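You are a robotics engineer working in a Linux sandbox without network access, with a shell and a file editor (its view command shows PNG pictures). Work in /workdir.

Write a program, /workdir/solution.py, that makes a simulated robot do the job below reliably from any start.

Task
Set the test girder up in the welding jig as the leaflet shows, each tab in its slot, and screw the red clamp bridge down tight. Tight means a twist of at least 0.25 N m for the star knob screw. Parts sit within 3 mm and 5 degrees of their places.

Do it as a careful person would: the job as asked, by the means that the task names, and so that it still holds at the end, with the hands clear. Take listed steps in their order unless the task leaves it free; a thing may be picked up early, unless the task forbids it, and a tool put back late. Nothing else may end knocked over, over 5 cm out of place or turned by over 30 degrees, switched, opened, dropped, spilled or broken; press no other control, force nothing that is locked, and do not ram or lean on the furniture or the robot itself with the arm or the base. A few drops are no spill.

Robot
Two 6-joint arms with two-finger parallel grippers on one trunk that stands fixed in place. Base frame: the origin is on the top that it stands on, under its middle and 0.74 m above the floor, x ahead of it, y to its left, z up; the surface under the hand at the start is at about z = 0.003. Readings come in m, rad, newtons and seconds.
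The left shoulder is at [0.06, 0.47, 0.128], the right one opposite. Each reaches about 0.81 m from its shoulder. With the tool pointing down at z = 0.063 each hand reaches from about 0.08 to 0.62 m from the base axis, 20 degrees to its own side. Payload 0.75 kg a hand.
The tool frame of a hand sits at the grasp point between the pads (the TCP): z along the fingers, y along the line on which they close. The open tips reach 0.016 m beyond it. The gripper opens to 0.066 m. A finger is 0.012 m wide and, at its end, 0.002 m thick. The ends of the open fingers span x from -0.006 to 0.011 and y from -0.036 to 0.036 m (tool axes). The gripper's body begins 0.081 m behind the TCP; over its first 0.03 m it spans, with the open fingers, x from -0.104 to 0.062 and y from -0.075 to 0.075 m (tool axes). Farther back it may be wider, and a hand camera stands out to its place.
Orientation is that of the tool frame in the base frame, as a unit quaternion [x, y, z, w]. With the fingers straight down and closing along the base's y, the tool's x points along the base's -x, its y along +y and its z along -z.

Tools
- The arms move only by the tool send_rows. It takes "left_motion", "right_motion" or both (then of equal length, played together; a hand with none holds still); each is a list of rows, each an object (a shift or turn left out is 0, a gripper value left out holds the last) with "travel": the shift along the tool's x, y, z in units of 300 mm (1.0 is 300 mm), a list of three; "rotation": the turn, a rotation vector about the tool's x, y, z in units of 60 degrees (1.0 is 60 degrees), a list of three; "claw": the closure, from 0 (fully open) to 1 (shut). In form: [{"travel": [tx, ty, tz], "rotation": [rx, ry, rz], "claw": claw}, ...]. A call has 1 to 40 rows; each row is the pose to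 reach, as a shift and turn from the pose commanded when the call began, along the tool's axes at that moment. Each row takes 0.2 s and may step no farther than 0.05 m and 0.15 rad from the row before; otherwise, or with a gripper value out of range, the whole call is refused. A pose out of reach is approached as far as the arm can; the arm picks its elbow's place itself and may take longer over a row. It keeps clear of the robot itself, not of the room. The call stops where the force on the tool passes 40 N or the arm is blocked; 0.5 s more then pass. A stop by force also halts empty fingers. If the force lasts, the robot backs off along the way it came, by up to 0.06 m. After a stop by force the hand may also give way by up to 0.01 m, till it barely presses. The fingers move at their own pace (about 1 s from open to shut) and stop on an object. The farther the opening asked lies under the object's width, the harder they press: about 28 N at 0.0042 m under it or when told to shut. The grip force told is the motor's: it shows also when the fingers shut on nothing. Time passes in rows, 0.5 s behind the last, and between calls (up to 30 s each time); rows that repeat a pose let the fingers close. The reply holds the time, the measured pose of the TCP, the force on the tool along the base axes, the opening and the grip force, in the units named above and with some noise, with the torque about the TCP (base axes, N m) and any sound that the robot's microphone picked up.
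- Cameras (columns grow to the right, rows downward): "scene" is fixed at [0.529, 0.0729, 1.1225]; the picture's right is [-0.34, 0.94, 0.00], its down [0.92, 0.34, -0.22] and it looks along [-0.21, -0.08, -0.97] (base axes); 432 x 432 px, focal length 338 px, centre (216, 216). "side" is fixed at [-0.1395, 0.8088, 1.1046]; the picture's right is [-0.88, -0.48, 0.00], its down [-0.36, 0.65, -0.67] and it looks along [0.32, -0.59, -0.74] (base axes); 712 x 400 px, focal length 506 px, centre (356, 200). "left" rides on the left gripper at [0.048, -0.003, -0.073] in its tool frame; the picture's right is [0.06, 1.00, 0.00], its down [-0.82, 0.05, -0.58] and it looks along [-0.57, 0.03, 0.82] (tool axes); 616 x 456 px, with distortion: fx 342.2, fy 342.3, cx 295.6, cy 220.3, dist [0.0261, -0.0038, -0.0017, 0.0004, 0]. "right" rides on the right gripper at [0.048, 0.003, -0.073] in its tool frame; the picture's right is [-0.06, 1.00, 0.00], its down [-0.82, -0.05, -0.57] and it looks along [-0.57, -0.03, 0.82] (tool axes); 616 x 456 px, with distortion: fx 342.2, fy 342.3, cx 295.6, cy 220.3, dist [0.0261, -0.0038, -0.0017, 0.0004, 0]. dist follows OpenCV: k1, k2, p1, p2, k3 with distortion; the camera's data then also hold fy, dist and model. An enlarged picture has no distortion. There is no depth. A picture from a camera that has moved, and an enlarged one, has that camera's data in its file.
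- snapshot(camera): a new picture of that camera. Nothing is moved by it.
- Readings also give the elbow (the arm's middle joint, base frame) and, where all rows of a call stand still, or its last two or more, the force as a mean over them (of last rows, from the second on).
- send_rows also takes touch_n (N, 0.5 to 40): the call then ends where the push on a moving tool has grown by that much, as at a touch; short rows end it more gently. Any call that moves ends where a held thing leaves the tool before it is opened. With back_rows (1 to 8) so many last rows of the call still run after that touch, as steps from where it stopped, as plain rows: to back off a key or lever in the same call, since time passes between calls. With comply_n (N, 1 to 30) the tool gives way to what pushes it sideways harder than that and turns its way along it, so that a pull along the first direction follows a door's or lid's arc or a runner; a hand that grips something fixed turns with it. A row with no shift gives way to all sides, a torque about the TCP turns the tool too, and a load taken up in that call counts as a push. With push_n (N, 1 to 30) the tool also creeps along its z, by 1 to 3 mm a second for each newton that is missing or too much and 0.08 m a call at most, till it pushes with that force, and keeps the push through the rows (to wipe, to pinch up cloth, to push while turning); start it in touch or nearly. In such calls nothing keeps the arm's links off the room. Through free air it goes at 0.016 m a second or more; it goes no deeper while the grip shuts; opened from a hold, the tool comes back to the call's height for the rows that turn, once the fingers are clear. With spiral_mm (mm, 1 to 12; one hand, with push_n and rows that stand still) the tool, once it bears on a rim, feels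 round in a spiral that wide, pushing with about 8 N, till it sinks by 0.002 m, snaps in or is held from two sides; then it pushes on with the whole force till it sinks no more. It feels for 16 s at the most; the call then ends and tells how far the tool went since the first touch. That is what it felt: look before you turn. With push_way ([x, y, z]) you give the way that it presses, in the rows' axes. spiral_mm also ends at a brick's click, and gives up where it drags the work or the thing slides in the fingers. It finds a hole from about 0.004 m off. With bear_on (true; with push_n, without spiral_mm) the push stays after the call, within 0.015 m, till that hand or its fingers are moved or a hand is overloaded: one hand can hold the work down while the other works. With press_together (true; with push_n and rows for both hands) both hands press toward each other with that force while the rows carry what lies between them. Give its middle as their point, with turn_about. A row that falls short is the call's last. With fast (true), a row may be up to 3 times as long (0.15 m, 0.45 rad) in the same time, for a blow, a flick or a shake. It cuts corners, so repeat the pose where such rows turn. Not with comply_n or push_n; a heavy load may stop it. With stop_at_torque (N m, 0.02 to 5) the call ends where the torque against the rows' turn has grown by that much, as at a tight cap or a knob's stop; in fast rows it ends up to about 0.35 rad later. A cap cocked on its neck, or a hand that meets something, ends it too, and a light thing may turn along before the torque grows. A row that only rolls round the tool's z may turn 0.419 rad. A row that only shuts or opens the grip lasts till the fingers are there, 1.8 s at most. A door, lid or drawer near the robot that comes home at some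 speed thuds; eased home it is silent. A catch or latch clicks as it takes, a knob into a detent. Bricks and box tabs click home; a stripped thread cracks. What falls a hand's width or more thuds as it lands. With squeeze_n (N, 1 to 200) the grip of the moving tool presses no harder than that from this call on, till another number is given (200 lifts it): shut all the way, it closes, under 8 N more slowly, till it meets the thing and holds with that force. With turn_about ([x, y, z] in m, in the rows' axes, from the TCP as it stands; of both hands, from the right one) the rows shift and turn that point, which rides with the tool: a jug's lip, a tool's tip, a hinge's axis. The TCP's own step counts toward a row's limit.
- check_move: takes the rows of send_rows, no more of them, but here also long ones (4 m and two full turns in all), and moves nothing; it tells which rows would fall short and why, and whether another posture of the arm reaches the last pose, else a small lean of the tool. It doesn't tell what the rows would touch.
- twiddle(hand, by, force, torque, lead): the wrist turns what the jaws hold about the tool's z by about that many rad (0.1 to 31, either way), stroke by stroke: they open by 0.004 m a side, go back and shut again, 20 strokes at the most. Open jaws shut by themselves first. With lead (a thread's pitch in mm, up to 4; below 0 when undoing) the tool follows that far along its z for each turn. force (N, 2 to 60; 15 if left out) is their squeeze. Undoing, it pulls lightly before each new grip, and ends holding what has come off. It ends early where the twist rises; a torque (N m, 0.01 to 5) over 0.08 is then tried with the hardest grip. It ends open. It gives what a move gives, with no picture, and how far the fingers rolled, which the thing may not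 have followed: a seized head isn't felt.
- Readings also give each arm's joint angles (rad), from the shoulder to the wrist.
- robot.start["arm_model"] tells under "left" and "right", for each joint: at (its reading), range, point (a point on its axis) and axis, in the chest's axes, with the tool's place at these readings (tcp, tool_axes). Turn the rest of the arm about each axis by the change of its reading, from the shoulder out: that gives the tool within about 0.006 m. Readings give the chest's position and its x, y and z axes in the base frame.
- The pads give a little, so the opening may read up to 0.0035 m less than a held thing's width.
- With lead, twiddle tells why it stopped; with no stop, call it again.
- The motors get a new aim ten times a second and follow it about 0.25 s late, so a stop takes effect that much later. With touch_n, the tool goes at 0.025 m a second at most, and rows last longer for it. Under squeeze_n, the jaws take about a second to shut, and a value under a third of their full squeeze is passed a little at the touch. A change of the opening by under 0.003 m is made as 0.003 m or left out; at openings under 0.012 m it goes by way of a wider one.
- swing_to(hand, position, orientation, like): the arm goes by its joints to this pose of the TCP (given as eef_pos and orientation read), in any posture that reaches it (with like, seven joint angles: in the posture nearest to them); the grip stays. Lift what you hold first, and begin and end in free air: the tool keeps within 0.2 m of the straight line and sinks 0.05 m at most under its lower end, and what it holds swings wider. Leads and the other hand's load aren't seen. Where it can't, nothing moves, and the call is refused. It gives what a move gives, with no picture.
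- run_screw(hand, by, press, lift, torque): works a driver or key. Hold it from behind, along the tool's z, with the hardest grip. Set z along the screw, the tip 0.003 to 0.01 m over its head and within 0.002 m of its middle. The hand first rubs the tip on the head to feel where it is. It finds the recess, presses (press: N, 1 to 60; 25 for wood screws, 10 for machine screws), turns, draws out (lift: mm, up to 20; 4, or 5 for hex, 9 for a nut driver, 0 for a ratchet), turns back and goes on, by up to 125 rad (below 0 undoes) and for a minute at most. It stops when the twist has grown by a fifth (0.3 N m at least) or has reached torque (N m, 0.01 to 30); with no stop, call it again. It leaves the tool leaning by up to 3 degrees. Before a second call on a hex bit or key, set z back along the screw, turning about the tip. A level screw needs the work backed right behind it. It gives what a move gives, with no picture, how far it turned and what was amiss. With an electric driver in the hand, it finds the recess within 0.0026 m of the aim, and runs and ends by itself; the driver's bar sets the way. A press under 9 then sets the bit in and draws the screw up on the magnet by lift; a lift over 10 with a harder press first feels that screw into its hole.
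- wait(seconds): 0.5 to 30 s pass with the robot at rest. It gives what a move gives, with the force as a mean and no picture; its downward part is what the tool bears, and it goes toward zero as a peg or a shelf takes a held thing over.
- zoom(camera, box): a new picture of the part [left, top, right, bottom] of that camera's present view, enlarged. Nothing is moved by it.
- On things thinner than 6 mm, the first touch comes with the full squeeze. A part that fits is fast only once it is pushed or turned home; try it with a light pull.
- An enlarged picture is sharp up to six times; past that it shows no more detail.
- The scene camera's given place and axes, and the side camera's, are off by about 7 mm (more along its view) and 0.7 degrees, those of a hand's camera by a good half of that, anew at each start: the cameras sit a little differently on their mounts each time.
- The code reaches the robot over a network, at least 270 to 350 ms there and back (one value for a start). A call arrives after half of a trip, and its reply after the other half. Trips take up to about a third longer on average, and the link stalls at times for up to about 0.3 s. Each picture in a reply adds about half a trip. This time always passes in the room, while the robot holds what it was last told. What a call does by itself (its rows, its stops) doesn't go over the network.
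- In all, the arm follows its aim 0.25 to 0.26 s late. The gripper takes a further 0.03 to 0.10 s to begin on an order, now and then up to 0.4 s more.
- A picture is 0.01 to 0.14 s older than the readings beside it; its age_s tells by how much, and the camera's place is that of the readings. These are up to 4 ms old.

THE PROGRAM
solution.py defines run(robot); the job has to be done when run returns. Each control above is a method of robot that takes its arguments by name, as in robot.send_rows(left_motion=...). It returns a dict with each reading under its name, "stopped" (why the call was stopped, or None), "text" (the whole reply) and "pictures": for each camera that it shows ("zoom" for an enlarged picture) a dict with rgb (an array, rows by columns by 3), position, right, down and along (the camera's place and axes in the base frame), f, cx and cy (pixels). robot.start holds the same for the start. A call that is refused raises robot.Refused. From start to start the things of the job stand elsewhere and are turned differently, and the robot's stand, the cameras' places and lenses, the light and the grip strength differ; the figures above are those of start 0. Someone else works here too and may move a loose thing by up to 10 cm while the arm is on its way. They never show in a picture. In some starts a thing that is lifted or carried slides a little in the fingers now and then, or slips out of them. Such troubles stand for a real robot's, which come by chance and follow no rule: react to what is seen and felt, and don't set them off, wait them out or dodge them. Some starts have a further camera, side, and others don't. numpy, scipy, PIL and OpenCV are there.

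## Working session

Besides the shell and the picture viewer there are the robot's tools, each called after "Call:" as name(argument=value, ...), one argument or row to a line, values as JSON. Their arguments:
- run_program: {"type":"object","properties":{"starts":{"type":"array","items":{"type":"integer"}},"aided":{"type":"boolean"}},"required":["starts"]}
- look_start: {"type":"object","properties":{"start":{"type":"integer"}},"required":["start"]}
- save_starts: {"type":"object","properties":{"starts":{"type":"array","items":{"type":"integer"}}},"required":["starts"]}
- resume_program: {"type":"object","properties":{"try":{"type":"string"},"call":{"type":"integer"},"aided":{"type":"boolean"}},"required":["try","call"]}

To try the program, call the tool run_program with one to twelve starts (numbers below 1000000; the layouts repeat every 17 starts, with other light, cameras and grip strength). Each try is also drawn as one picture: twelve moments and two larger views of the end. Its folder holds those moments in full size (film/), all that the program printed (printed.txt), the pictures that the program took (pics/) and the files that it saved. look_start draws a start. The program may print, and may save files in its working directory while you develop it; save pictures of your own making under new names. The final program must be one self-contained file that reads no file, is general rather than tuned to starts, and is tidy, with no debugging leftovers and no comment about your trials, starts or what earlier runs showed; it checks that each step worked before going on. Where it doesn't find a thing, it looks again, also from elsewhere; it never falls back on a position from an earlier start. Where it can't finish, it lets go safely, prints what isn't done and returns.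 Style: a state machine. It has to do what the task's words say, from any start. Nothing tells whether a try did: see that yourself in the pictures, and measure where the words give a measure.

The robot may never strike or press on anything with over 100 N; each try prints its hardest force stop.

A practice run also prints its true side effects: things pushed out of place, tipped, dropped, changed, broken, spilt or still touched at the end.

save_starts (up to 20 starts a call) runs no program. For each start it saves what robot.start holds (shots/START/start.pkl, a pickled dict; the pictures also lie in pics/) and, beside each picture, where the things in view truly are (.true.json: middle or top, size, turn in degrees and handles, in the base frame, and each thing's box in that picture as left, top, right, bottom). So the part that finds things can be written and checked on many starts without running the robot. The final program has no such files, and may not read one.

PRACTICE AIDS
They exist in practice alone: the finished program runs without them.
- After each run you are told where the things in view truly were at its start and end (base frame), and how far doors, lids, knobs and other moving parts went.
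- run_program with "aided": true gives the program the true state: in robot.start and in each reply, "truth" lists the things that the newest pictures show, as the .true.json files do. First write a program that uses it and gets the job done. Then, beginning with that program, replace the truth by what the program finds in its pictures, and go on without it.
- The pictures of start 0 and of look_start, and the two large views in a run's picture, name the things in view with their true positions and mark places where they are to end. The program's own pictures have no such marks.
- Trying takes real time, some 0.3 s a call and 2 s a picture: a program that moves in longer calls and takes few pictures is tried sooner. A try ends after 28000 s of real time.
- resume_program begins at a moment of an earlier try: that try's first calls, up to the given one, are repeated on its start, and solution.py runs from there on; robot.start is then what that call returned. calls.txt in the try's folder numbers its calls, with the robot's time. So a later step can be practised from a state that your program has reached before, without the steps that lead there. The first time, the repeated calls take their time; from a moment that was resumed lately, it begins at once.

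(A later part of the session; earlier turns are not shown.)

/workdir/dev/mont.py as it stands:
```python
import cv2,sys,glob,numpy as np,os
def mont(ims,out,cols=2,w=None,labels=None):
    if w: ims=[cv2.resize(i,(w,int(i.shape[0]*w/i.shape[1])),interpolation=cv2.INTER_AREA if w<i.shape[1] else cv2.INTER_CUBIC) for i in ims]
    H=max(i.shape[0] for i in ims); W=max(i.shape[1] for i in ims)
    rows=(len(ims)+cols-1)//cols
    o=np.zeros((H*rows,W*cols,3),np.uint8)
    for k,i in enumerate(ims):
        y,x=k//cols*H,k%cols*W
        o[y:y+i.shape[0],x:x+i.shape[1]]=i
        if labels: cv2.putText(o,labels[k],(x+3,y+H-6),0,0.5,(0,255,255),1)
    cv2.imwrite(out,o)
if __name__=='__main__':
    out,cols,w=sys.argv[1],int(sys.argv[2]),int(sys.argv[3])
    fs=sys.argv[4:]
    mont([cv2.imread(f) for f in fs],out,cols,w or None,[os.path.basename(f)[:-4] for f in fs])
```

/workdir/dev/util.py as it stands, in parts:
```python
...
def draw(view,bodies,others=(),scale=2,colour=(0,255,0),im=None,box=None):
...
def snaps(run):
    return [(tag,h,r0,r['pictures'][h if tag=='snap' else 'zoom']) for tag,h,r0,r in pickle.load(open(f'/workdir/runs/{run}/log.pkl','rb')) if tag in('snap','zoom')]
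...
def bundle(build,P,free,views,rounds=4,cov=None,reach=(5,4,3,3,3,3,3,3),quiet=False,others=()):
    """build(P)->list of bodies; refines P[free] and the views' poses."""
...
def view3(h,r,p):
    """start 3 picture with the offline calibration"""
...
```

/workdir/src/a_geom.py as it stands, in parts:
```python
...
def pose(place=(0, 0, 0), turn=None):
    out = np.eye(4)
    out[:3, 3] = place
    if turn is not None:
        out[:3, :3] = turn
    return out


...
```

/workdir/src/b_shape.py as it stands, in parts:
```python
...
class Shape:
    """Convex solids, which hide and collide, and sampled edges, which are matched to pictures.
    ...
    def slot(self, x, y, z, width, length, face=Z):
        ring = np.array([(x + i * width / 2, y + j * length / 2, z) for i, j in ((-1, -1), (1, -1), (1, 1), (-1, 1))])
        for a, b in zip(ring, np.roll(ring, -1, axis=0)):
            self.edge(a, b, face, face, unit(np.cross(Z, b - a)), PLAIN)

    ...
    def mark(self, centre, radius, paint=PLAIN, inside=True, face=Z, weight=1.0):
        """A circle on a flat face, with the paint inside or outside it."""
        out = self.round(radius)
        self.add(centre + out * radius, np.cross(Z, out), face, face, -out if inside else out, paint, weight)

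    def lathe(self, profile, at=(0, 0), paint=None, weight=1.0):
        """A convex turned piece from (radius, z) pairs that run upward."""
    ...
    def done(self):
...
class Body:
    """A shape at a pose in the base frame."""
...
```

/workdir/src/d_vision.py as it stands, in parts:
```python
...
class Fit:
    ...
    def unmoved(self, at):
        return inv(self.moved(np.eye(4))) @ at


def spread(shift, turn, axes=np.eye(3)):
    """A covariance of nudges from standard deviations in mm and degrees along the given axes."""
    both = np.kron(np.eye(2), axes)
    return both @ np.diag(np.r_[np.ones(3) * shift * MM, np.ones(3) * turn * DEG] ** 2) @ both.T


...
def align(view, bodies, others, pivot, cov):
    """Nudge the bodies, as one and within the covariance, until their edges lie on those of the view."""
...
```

View /workdir/dev/a.png

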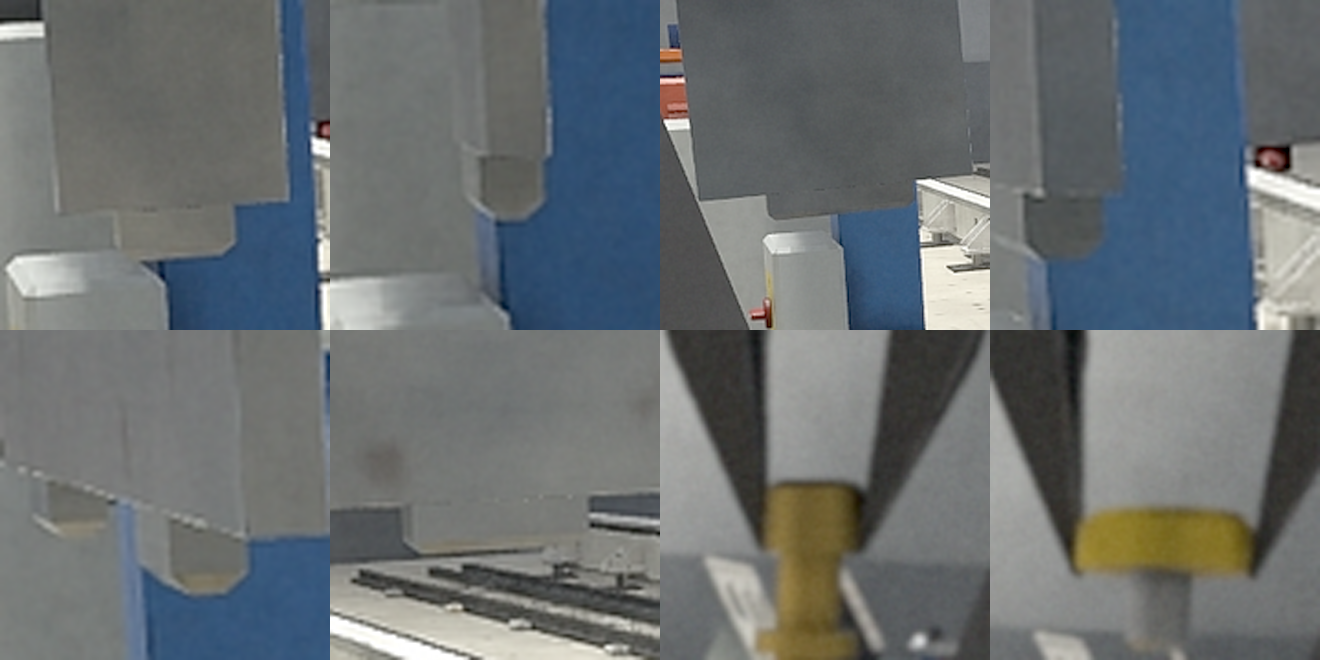

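View /workdir/dev/b.png

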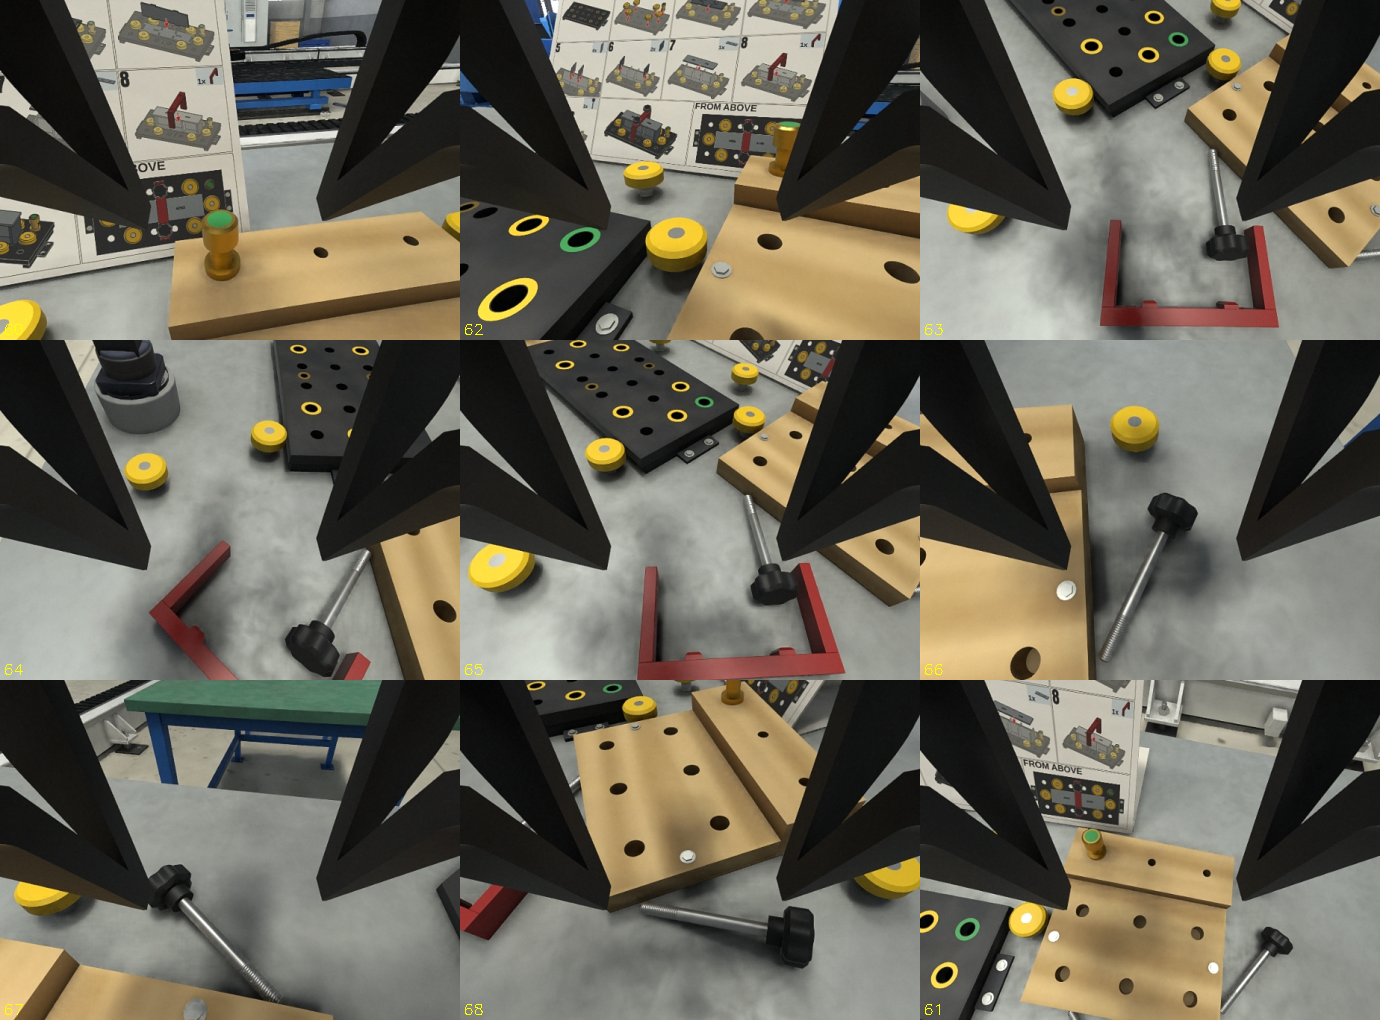

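```bash
cd /workdir; cat > dev/pm.py <<'EOF'
from util import *
def m_jig():
    s=Shape()
    s.box((-85,85),(-160,160),(-30,0),weight=0); s.slot(0,0,0,170,320)
    for x in (-50,0,50):
        for y in (-125,-75,-25,25,75,125):
            p=YELLOW if (x==0 and abs(y)==125) or (x and abs(y)==75) else GREEN if (x,y)==(50,-125) else None
            if p: s.mark((x,y,.2),13.05,p); s.mark((x,y,.2),8.1,p,False)
            else: s.mark((x,y,0),7.85,weight=0.5)
        if x: s.mark((x,0,.2),9.05,YELLOW); s.mark((x,0,.2),5,YELLOW,False)
    return s.done()
JIG=m_jig()
def m_rack(P):
    s=Shape(PLAIN,4)
    s.box((P['rx0'],P['rx1']),(-P['ry'],P['ry']),(0,5))
    for sg in(-1,1):
        s.box((P['lx0'],P['lx1']),sorted((sg*P['ly0'],sg*P['ly1'])),(5,20))
        s.box(sorted((159+sg*P['wx0'],159+sg*P['wx1'])),(-P['wy'],P['wy']),(5,P['wz']))
        for y in(-113,-68,-23,22,67,112):
            e=0.5 if y<-50 else 0
            s.box((226-P['hx'],226+P['hx']),sorted((y+.5+sg*(P['hy0']+e),y+.5+sg*(P['hy1']+e))),(5,P['hz']))
        for x in(P['bx0'],P['bx1']): s.mark((x,sg*P['by'],5.5),P['br'])
    return s.done()
def m_bf(P):
    s=Shape(); s.box((-P['fw'],P['fw']),(-P['fl'],P['fl']),(0,6))
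    for sg in(-1,1):
        s.slot(0,sg*P['swy'],6,P['sww'],P['swl']); s.slot(0,sg*P['sey'],6,P['sel'],P['sew'])
        for x in(-1,1): s.slot(x*P['ssx'],sg*P['ssy'],6,P['ssl'],P['ssw'])
    return s.done()
def m_tf(P):
    s=Shape(); s.box((-P['fw'],P['fw']),(-P['fl'],P['fl']),(0,6))
    for sg in(-1,1): s.slot(0,sg*P['swy'],6,P['stw'],P['stl'])
    return s.done()
def m_web(P):
    s=Shape(); s.box((-P['wt'],P['wt']),(-P['wl'],P['wl']),(0,P['wh']))
    for sg in(-1,1): s.box((-2,2),(sg*45-10,sg*45+10),(P['wh'],P['wh']+5),weight=0)
    return s.done()
def m_st(P):
    s=Shape(); s.box((-P['sw'],P['sw']),(-P['st'],P['st']),(0,P['sh'])); return s.done()
def m_en(P):
    s=Shape(); s.box((-P['ew'],P['ew']),(-P['et'],P['et']),(0,P['eh'])); return s.done()
def m_block(P):
    s=Shape(PLAIN,4)
    s.box((P['kx0'],P['kx1']),(P['ky0'],P['ky1']),(0,P['kz0'])); s.box((P['kx1'],P['kx2']),(P['ky0'],P['ky1']),(0,P['kz1']))
    for y in(0,-75,-150):
        for x in(P['kh0'],P['kh1']): s.mark((x,y,P['kz0']),P['kr'])
        if y: s.mark((0,y,P['kz1']),P['kr2'])
    for y in(P['kb0'],P['kb1']): s.mark((P['kbx'],y,P['kz0']+.5),6.3)
    return s.done()
def m_disc(P):
    s=Shape(YELLOW,2); r=P['dr']; h=P['dh']
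    s.lathe([(r-P['dc2'],0),(r,P['dc2']),(r,h-P['dcz']),(r-P['dcr'],h)]); s.mark((0,0,h),P['ddot'],YELLOW,False)
    s.lathe([(P['ds']-1.5,h-34),(P['ds'],h-32.5),(P['ds'],0)],paint=PLAIN)
    return s.done()
def m_stud(P):
    s=Shape(YELLOW,2)
    s.lathe([(P['ds']-1.5,-18),(P['ds'],-16.5),(P['ds'],0)]); s.lathe([(P['uc'],0),(P['uc'],P['uch'])]); s.lathe([(P['un'],P['uch']),(P['un'],P['uh0'])])
    s.lathe([(P['ur'],P['uh0']),(P['ur'],P['uh']-P['ucz']),(P['ur']-P['ucz'],P['uh'])]); s.mark((0,0,P['uh']),P['udot'],GREEN)
    return s.done()
def m_bridge(P):
    s=Shape(RED); w=P['gw']
    s.box((-P['gl'],P['gl']),(-w,w),(P['gz'],P['gh']))
    for sg in(-1,1):
        s.box(sorted((sg*P['gi'],sg*P['gl'])),(-w,w),(0,P['gz']))
        s.box(sorted((sg*P['gu0'],sg*P['gu1'])),(-P['guw'],P['guw']),(P['guz'],P['gz']))
        s.mark((sg*50,0,P['gh']),P['ghr'],RED,False)
    return s.done()
def m_screw(P):
    s=Shape(BLACK,2)
    s.lathe([(P['cs']-1,-P['cl']),(P['cs'],1-P['cl']),(P['cs'],0)],paint=PLAIN); s.lathe([(P['ch'],0),(P['ch'],P['chz'])])
    s.lathe([(P['ck'],P['chz']),(P['ck'],P['ckz']-1.5),(P['ck']-1.5,P['ckz'])])
    return s.done()
P0=dict(rx0=-45,rx1=255,ry=135,lx0=-38,lx1=128,ly0=62,ly1=74,wx0=3,wx1=10,wy=90,wz=15,hx=15,hy0=3,hy1=9,hz=17,bx0=-32,bx1=125,by=122,br=6.5,
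 fw=28,fl=103,swy=45,sww=5.8,swl=20.8,sey=96,sel=30.8,sew=6.8,ssx=15.5,ssy=28,ssl=12.8,ssw=5.8,stw=5.8,stl=20.8,wt=2.5,wl=92.5,wh=60,sw=12,st=2.5,sh=59.5,ew=28,et=3,eh=60,
 kx0=-187,kx1=-37,kx2=33,ky0=-187,ky1=37,kz0=24,kz1=44,kh0=-152,kh1=-77,kr=8,kr2=5,kb0=25,kb1=-175,kbx=-114,
 dr=21.5,dh=16,dc2=0.8,dcz=3,dcr=3,ddot=6,ds=7.5,uc=13,uch=5,un=8,uh0=28,ur=12,uh=46,ucz=1.5,udot=8,
 gw=12,gl=74,gz=72,gh=85,gi=64,gu0=29,gu1=39,guw=8,guz=67,ghr=5.5,cs=4.5,cl=100,ch=10,chz=10,ck=20,ckz=24)
EOF
cat > dev/t10.py <<'EOF'
from pm import *
P=dict(P0,jx=276.6,jy=49,jz=30,x2=90,x3=159,x4=226,z3=10.3,z4=9.8,z5=10.3)
S=snaps('006_start3'); V=[view3(*S[i][1:]) for i in list(range(38,46))+[14,18,23,25,26,27,33,36]]
L=pickle.load(open('runs/004_start3/log.pkl','rb'))
for a,b in list(zip(L[::2],L[1::2]))[:12]: V.append(view3(a[1],a[3],b[3]['pictures']['left']))
S7=snaps('007_start3'); V+=[view3(*S7[i][1:]) for i in (0,2)]
def build(P):
    o=np.array([0.226,0.385,0]); at=lambda x,y,z:pose(o+np.array([x,y,z])*MM)
    st,en=m_st(P),m_en(P)
    return [Body(JIG,pose(np.array([P['jx'],P['jy'],P['jz']])*MM)),Body(m_rack(P),at(0,0,0)),Body(m_bf(P),at(0,0,20)),Body(m_tf(P),at(P['x2'],0,20)),Body(m_web(P),at(P['x3'],0,P['z3']))]+\
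      [Body(st,at(P['x4'],y+.5,P['z4'])) for y in(-23,22,67,112)]+[Body(en,at(P['x4'],y+.5,P['z5'])) for y in(-113,-68)]
B=build(P)
for v in V:
    f=align(v,B[:1]+B[2:],B[1:2],v.tool[:3,3],spread(2.5,0.3)); v.pose=f.unmoved(v.pose)
free='jx jy jz rx0 rx1 ry lx0 ly0 ly1 wx1 wy wz hx hy1 hz bx0 bx1 by br fw fl swy sww swl sey sel sew ssx ssy ssl ssw stw stl wt wl wh sw st sh ew et eh x2 x3 x4'.split()
bundle(build,P,free,V,5,cov=spread(1,0.2),reach=(8,6,4,3,3))
pickle.dump(P,open('dev/P1.pkl','wb')); B=build(P)
mont([draw(V[i],B,scale=1) for i in (0,4,5,7)],'dev/a.png',2)
EOF
time python3 dev/t10.py
```

```text
jx=277.67(0.06) jy=49.71(0.07) jz=29.14(0.06) rx0=-43.16(0.18) rx1=254.36(0.22) ry=135.91(0.04) lx0=-36.93(0.08) ly0=64.21(0.06) ly1=75.82(0.08) wx1=9.18(0.04) wy=90.94(0.15) wz=13.84(0.09) hx=13.62(0.05) hy1=8.79(0.05) hz=18.24(0.10) bx0=-29.86(0.16) bx1=122.29(0.34) by=120.81(0.28) br=7.24(0.14) fw=27.77(0.02) fl=103.04(0.04) swy=45.02(0.06) sww=5.30(0.08) swl=20.70(0.17) sey=96.00(0.05) sel=30.72(0.14) sew=6.58(0.06) ssx=15.45(0.06) ssy=28.03(0.04) ssl=12.60(0.12) ssw=5.48(0.07) stw=5.18(0.06) stl=20.52(0.15) wt=2.47(0.02) wl=92.01(0.07) wh=58.14(0.06) sw=11.87(0.04) st=2.38(0.03) sh=57.55(0.09) ew=27.69(0.05) et=2.91(0.03) eh=57.36(0.09) x2=89.41(0.03) x3=158.98(0.04) x4=226.01(0.05)
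support [0.46 0.47 0.46 0.41 0.4  0.4  0.42 0.54 0.77 0.82 0.8  0.65 0.82 0.59 0.81 0.78 0.64 0.77 0.63 0.79 0.81 0.48 0.5  0.44 0.48 0.58 0.4  0.43 0.52 0.52]
real	0m30.493s
user	0m44.236s
sys	0m0.671s
```

View /workdir/dev/a.png

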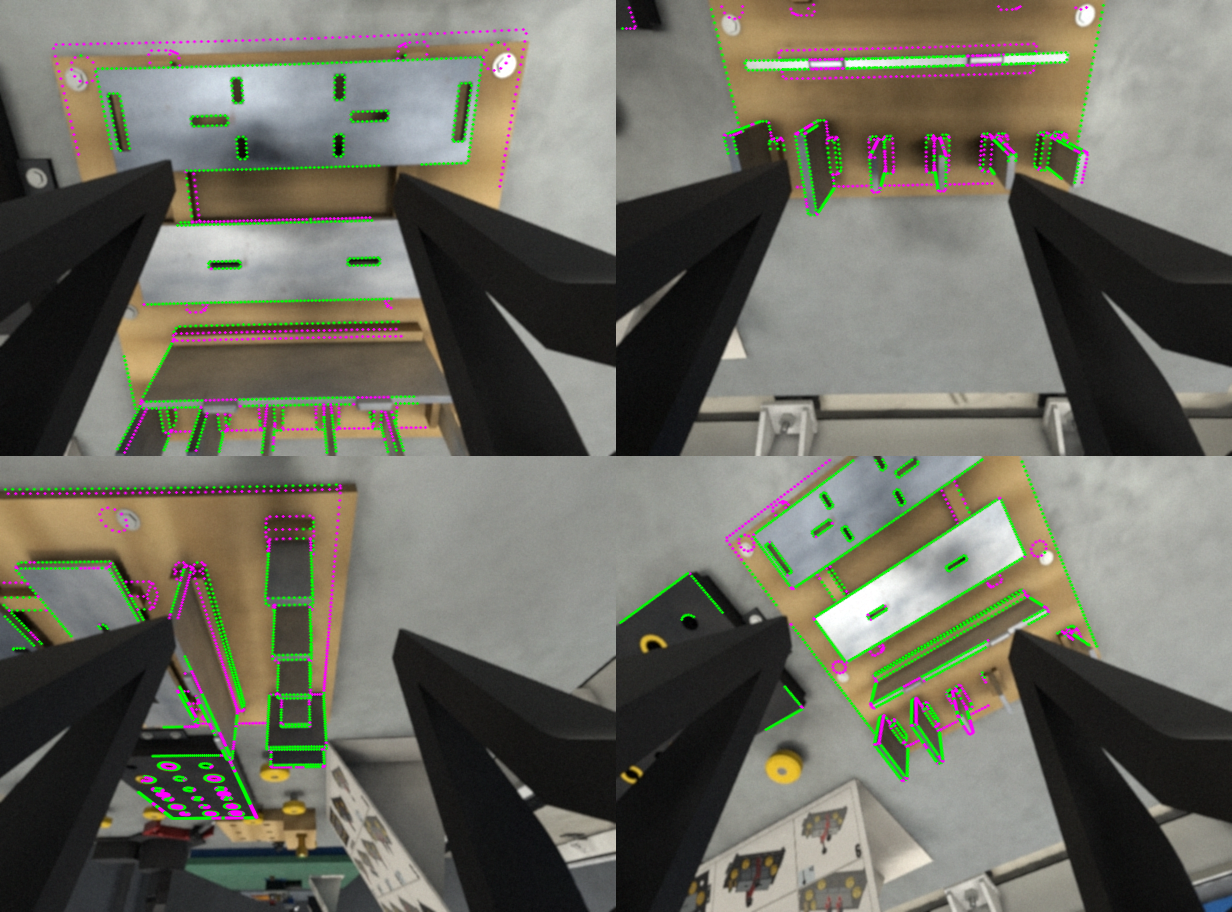

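```bash
cd /workdir; ls; ls src dev runs; wc -l src/*; cat src/a_geom.py
```

```text
dev
pics
runs
shots
solution.py
src
start0
dev:
P1.pkl
__pycache__
a.png
b.png
c.png
cal6.pkl
cal6b.pkl
kin3.pkl
m1.png
m2.png
mini.py
mont.py
pm.py
t1.py
t10.py
t2.py
t3.py
t4.py
t5.py
t6.py
t7.py
t8.py
t9.py
util.py

runs:
002_start3
003_start3
004_start3
005_start3
006_start3
007_start3

src:
__pycache__
a_geom.py
b_shape.py
d_vision.py
      0 src/__pycache__
    162 src/a_geom.py
    153 src/b_shape.py
    237 src/d_vision.py
    552 total
import math

import cv2
import numpy as np
from scipy.spatial import ConvexHull
from scipy.spatial.transform import Rotation

MM = 1e-3
DEG = math.pi / 180
X, Y, Z = np.eye(3)
HANDS = ("left", "right")


# ---------------------------------------------------------------- poses

def rot(vector):
    return cv2.Rodrigues(np.asarray(vector, float))[0]


def rotvec(matrix):
    return Rotation.from_matrix(matrix).as_rotvec()


def pose(place=(0, 0, 0), turn=None):
    out = np.eye(4)
    out[:3, 3] = place
    if turn is not None:
        out[:3, :3] = turn
    return out


def yawed(place, yaw):
    return pose(place, rot(Z * yaw))


def inv(t):
    return pose(-t[:3, :3].T @ t[:3, 3], t[:3, :3].T)


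def apply(t, points):
    return np.asarray(points) @ t[:3, :3].T + t[:3, 3]


def shifted(t, shift):
    return pose(t[:3, 3] + shift, t[:3, :3])


def nudged(t, step, pivot=None):
    """The pose turned by step[3:] about the pivot (its origin by default) and shifted by step[:3]."""
    pivot = t[:3, 3] if pivot is None else pivot
    turn = rot(step[3:])
    return pose(pivot + step[:3] + turn @ (t[:3, 3] - pivot), turn @ t[:3, :3])


def gap(a, b):
    """The step that nudges pose a to pose b."""
    return np.r_[b[:3, 3] - a[:3, 3], rotvec(b[:3, :3] @ a[:3, :3].T)]


def blend(a, b, share):
    return nudged(a, gap(a, b) * share)


def norm(v):
    return float(np.linalg.norm(v))


def unit(v):
    return np.asarray(v, float) / max(norm(v), 1e-12)


def units(v):
    return v / np.maximum(np.linalg.norm(v, axis=-1, keepdims=True), 1e-12)


def angle(a, b):
    return math.atan2(norm(np.cross(a, b)), float(np.dot(a, b)))


def turn_between(a, b):
    axis = np.cross(a, b)
    if norm(axis) < 1e-9 and np.dot(a, b) < 0:
        axis = np.cross(a, X if abs(unit(a)[0]) < 0.9 else Y)
    return rot(unit(axis) * angle(a, b))


def axes_from(y, z):
    z = unit(z)
    x = unit(np.cross(y, z))
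    return np.column_stack([x, np.cross(z, x), z])


def wrap(a):
    return (a + math.pi) % (2 * math.pi) - math.pi


# ---------------------------------------------------------------- arm kinematics

class Chain:
    """The six joints of one arm: waist, shoulder, elbow, forearm roll, wrist pitch, wrist roll."""

    def __init__(self, model, chest):
        live = [i for i, axis in enumerate(model["axis"]) if any(axis)]
        points = np.array(model["point"])[live] + chest
        self.live = live
        self.range = np.array(model["range"])[live]
        self.mirror = np.where([1, 0, 0, 1, 0, 1], np.sign(model["axis"][0][2]), 1.0)
        self.shoulder = points[1]
        upper = points[2] - points[1]
        self.upper = norm(upper)
        self.crook = angle(upper, Z) * np.sign(upper @ np.cross(model["axis"][1], Z)) - model["at"][1]
        self.fore = norm(points[4] - points[2])
        self.hand = norm(np.array(model["tcp"]) + chest - points[4])

    def joints(self, reading):
        return np.array(reading)[self.live] * self.mirror

    def frames(self, q):
        """The tool's pose, and a point and the axis of each joint."""
        waist = rot(Z * q[0])
        elbow = self.shoulder + waist @ rot(Y * (q[1] + self.crook)) @ Z * self.upper
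        fore = waist @ rot(Y * (q[1] + q[2]))
        wrist = elbow + fore[:, 2] * self.fore
        rolled = fore @ rot(Z * q[3])
        tool = rolled @ rot(Y * q[4]) @ rot(Z * q[5])
        points = np.array([self.shoulder, self.shoulder, elbow, wrist, wrist, wrist])
        axes = np.array([Z, waist[:, 1], waist[:, 1], fore[:, 2], rolled[:, 1], tool[:, 2]])
        return pose(wrist + tool[:, 2] * self.hand, tool), points, axes

    def forward(self, q):
        return self.frames(q)[0]

    def jacobian(self, q):
        tool, points, axes = self.frames(q)
        return np.vstack([np.cross(axes, tool[:3, 3] - points).T, axes.T])

    def inverse(self, tool, near=None):
        """The joints for a tool pose, elbow up and wrist as in `near`; None where it is out of reach."""
        arm = tool[:3, 3] - tool[:3, 2] * self.hand - self.shoulder
        out, reach = math.hypot(arm[0], arm[1]), norm(arm)
        bend = (reach ** 2 - self.upper ** 2 - self.fore ** 2) / (2 * self.upper * self.fore)
        if abs(bend) >= 1:
            return None
        bend = math.acos(bend)
        lean = math.atan2(out, arm[2]) - math.atan2(self.fore * math.sin(bend), self.upper + self.fore * math.cos(bend))
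        waist = math.atan2(arm[1], arm[0])
        w = (rot(Z * waist) @ rot(Y * (lean + bend))).T @ tool[:3, :3]
        pitch = math.atan2(math.hypot(w[0, 2], w[1, 2]), w[2, 2])
        roll, spin = math.atan2(w[1, 2], w[0, 2]), math.atan2(w[2, 1], -w[2, 0])
        arm_joints = [waist, lean - self.crook, bend + self.crook]
        plain = np.array(arm_joints + [roll, pitch, spin])
        flipped = np.array(arm_joints + [wrap(roll + math.pi), -pitch, wrap(spin + math.pi)])
        if near is None or norm(plain - near) <= norm(flipped - near):
            return plain
        return flipped

    def margin(self, q):
        return float(min((q - self.range[:, 0]).min(), (self.range[:, 1] - q).min()))


def read_pose(reply, hand):
    return pose(reply[hand + "_eef_pos"], Rotation.from_quat(reply[hand + "_orientation"]).as_matrix())wc: src/__pycache__: Is a directory
```

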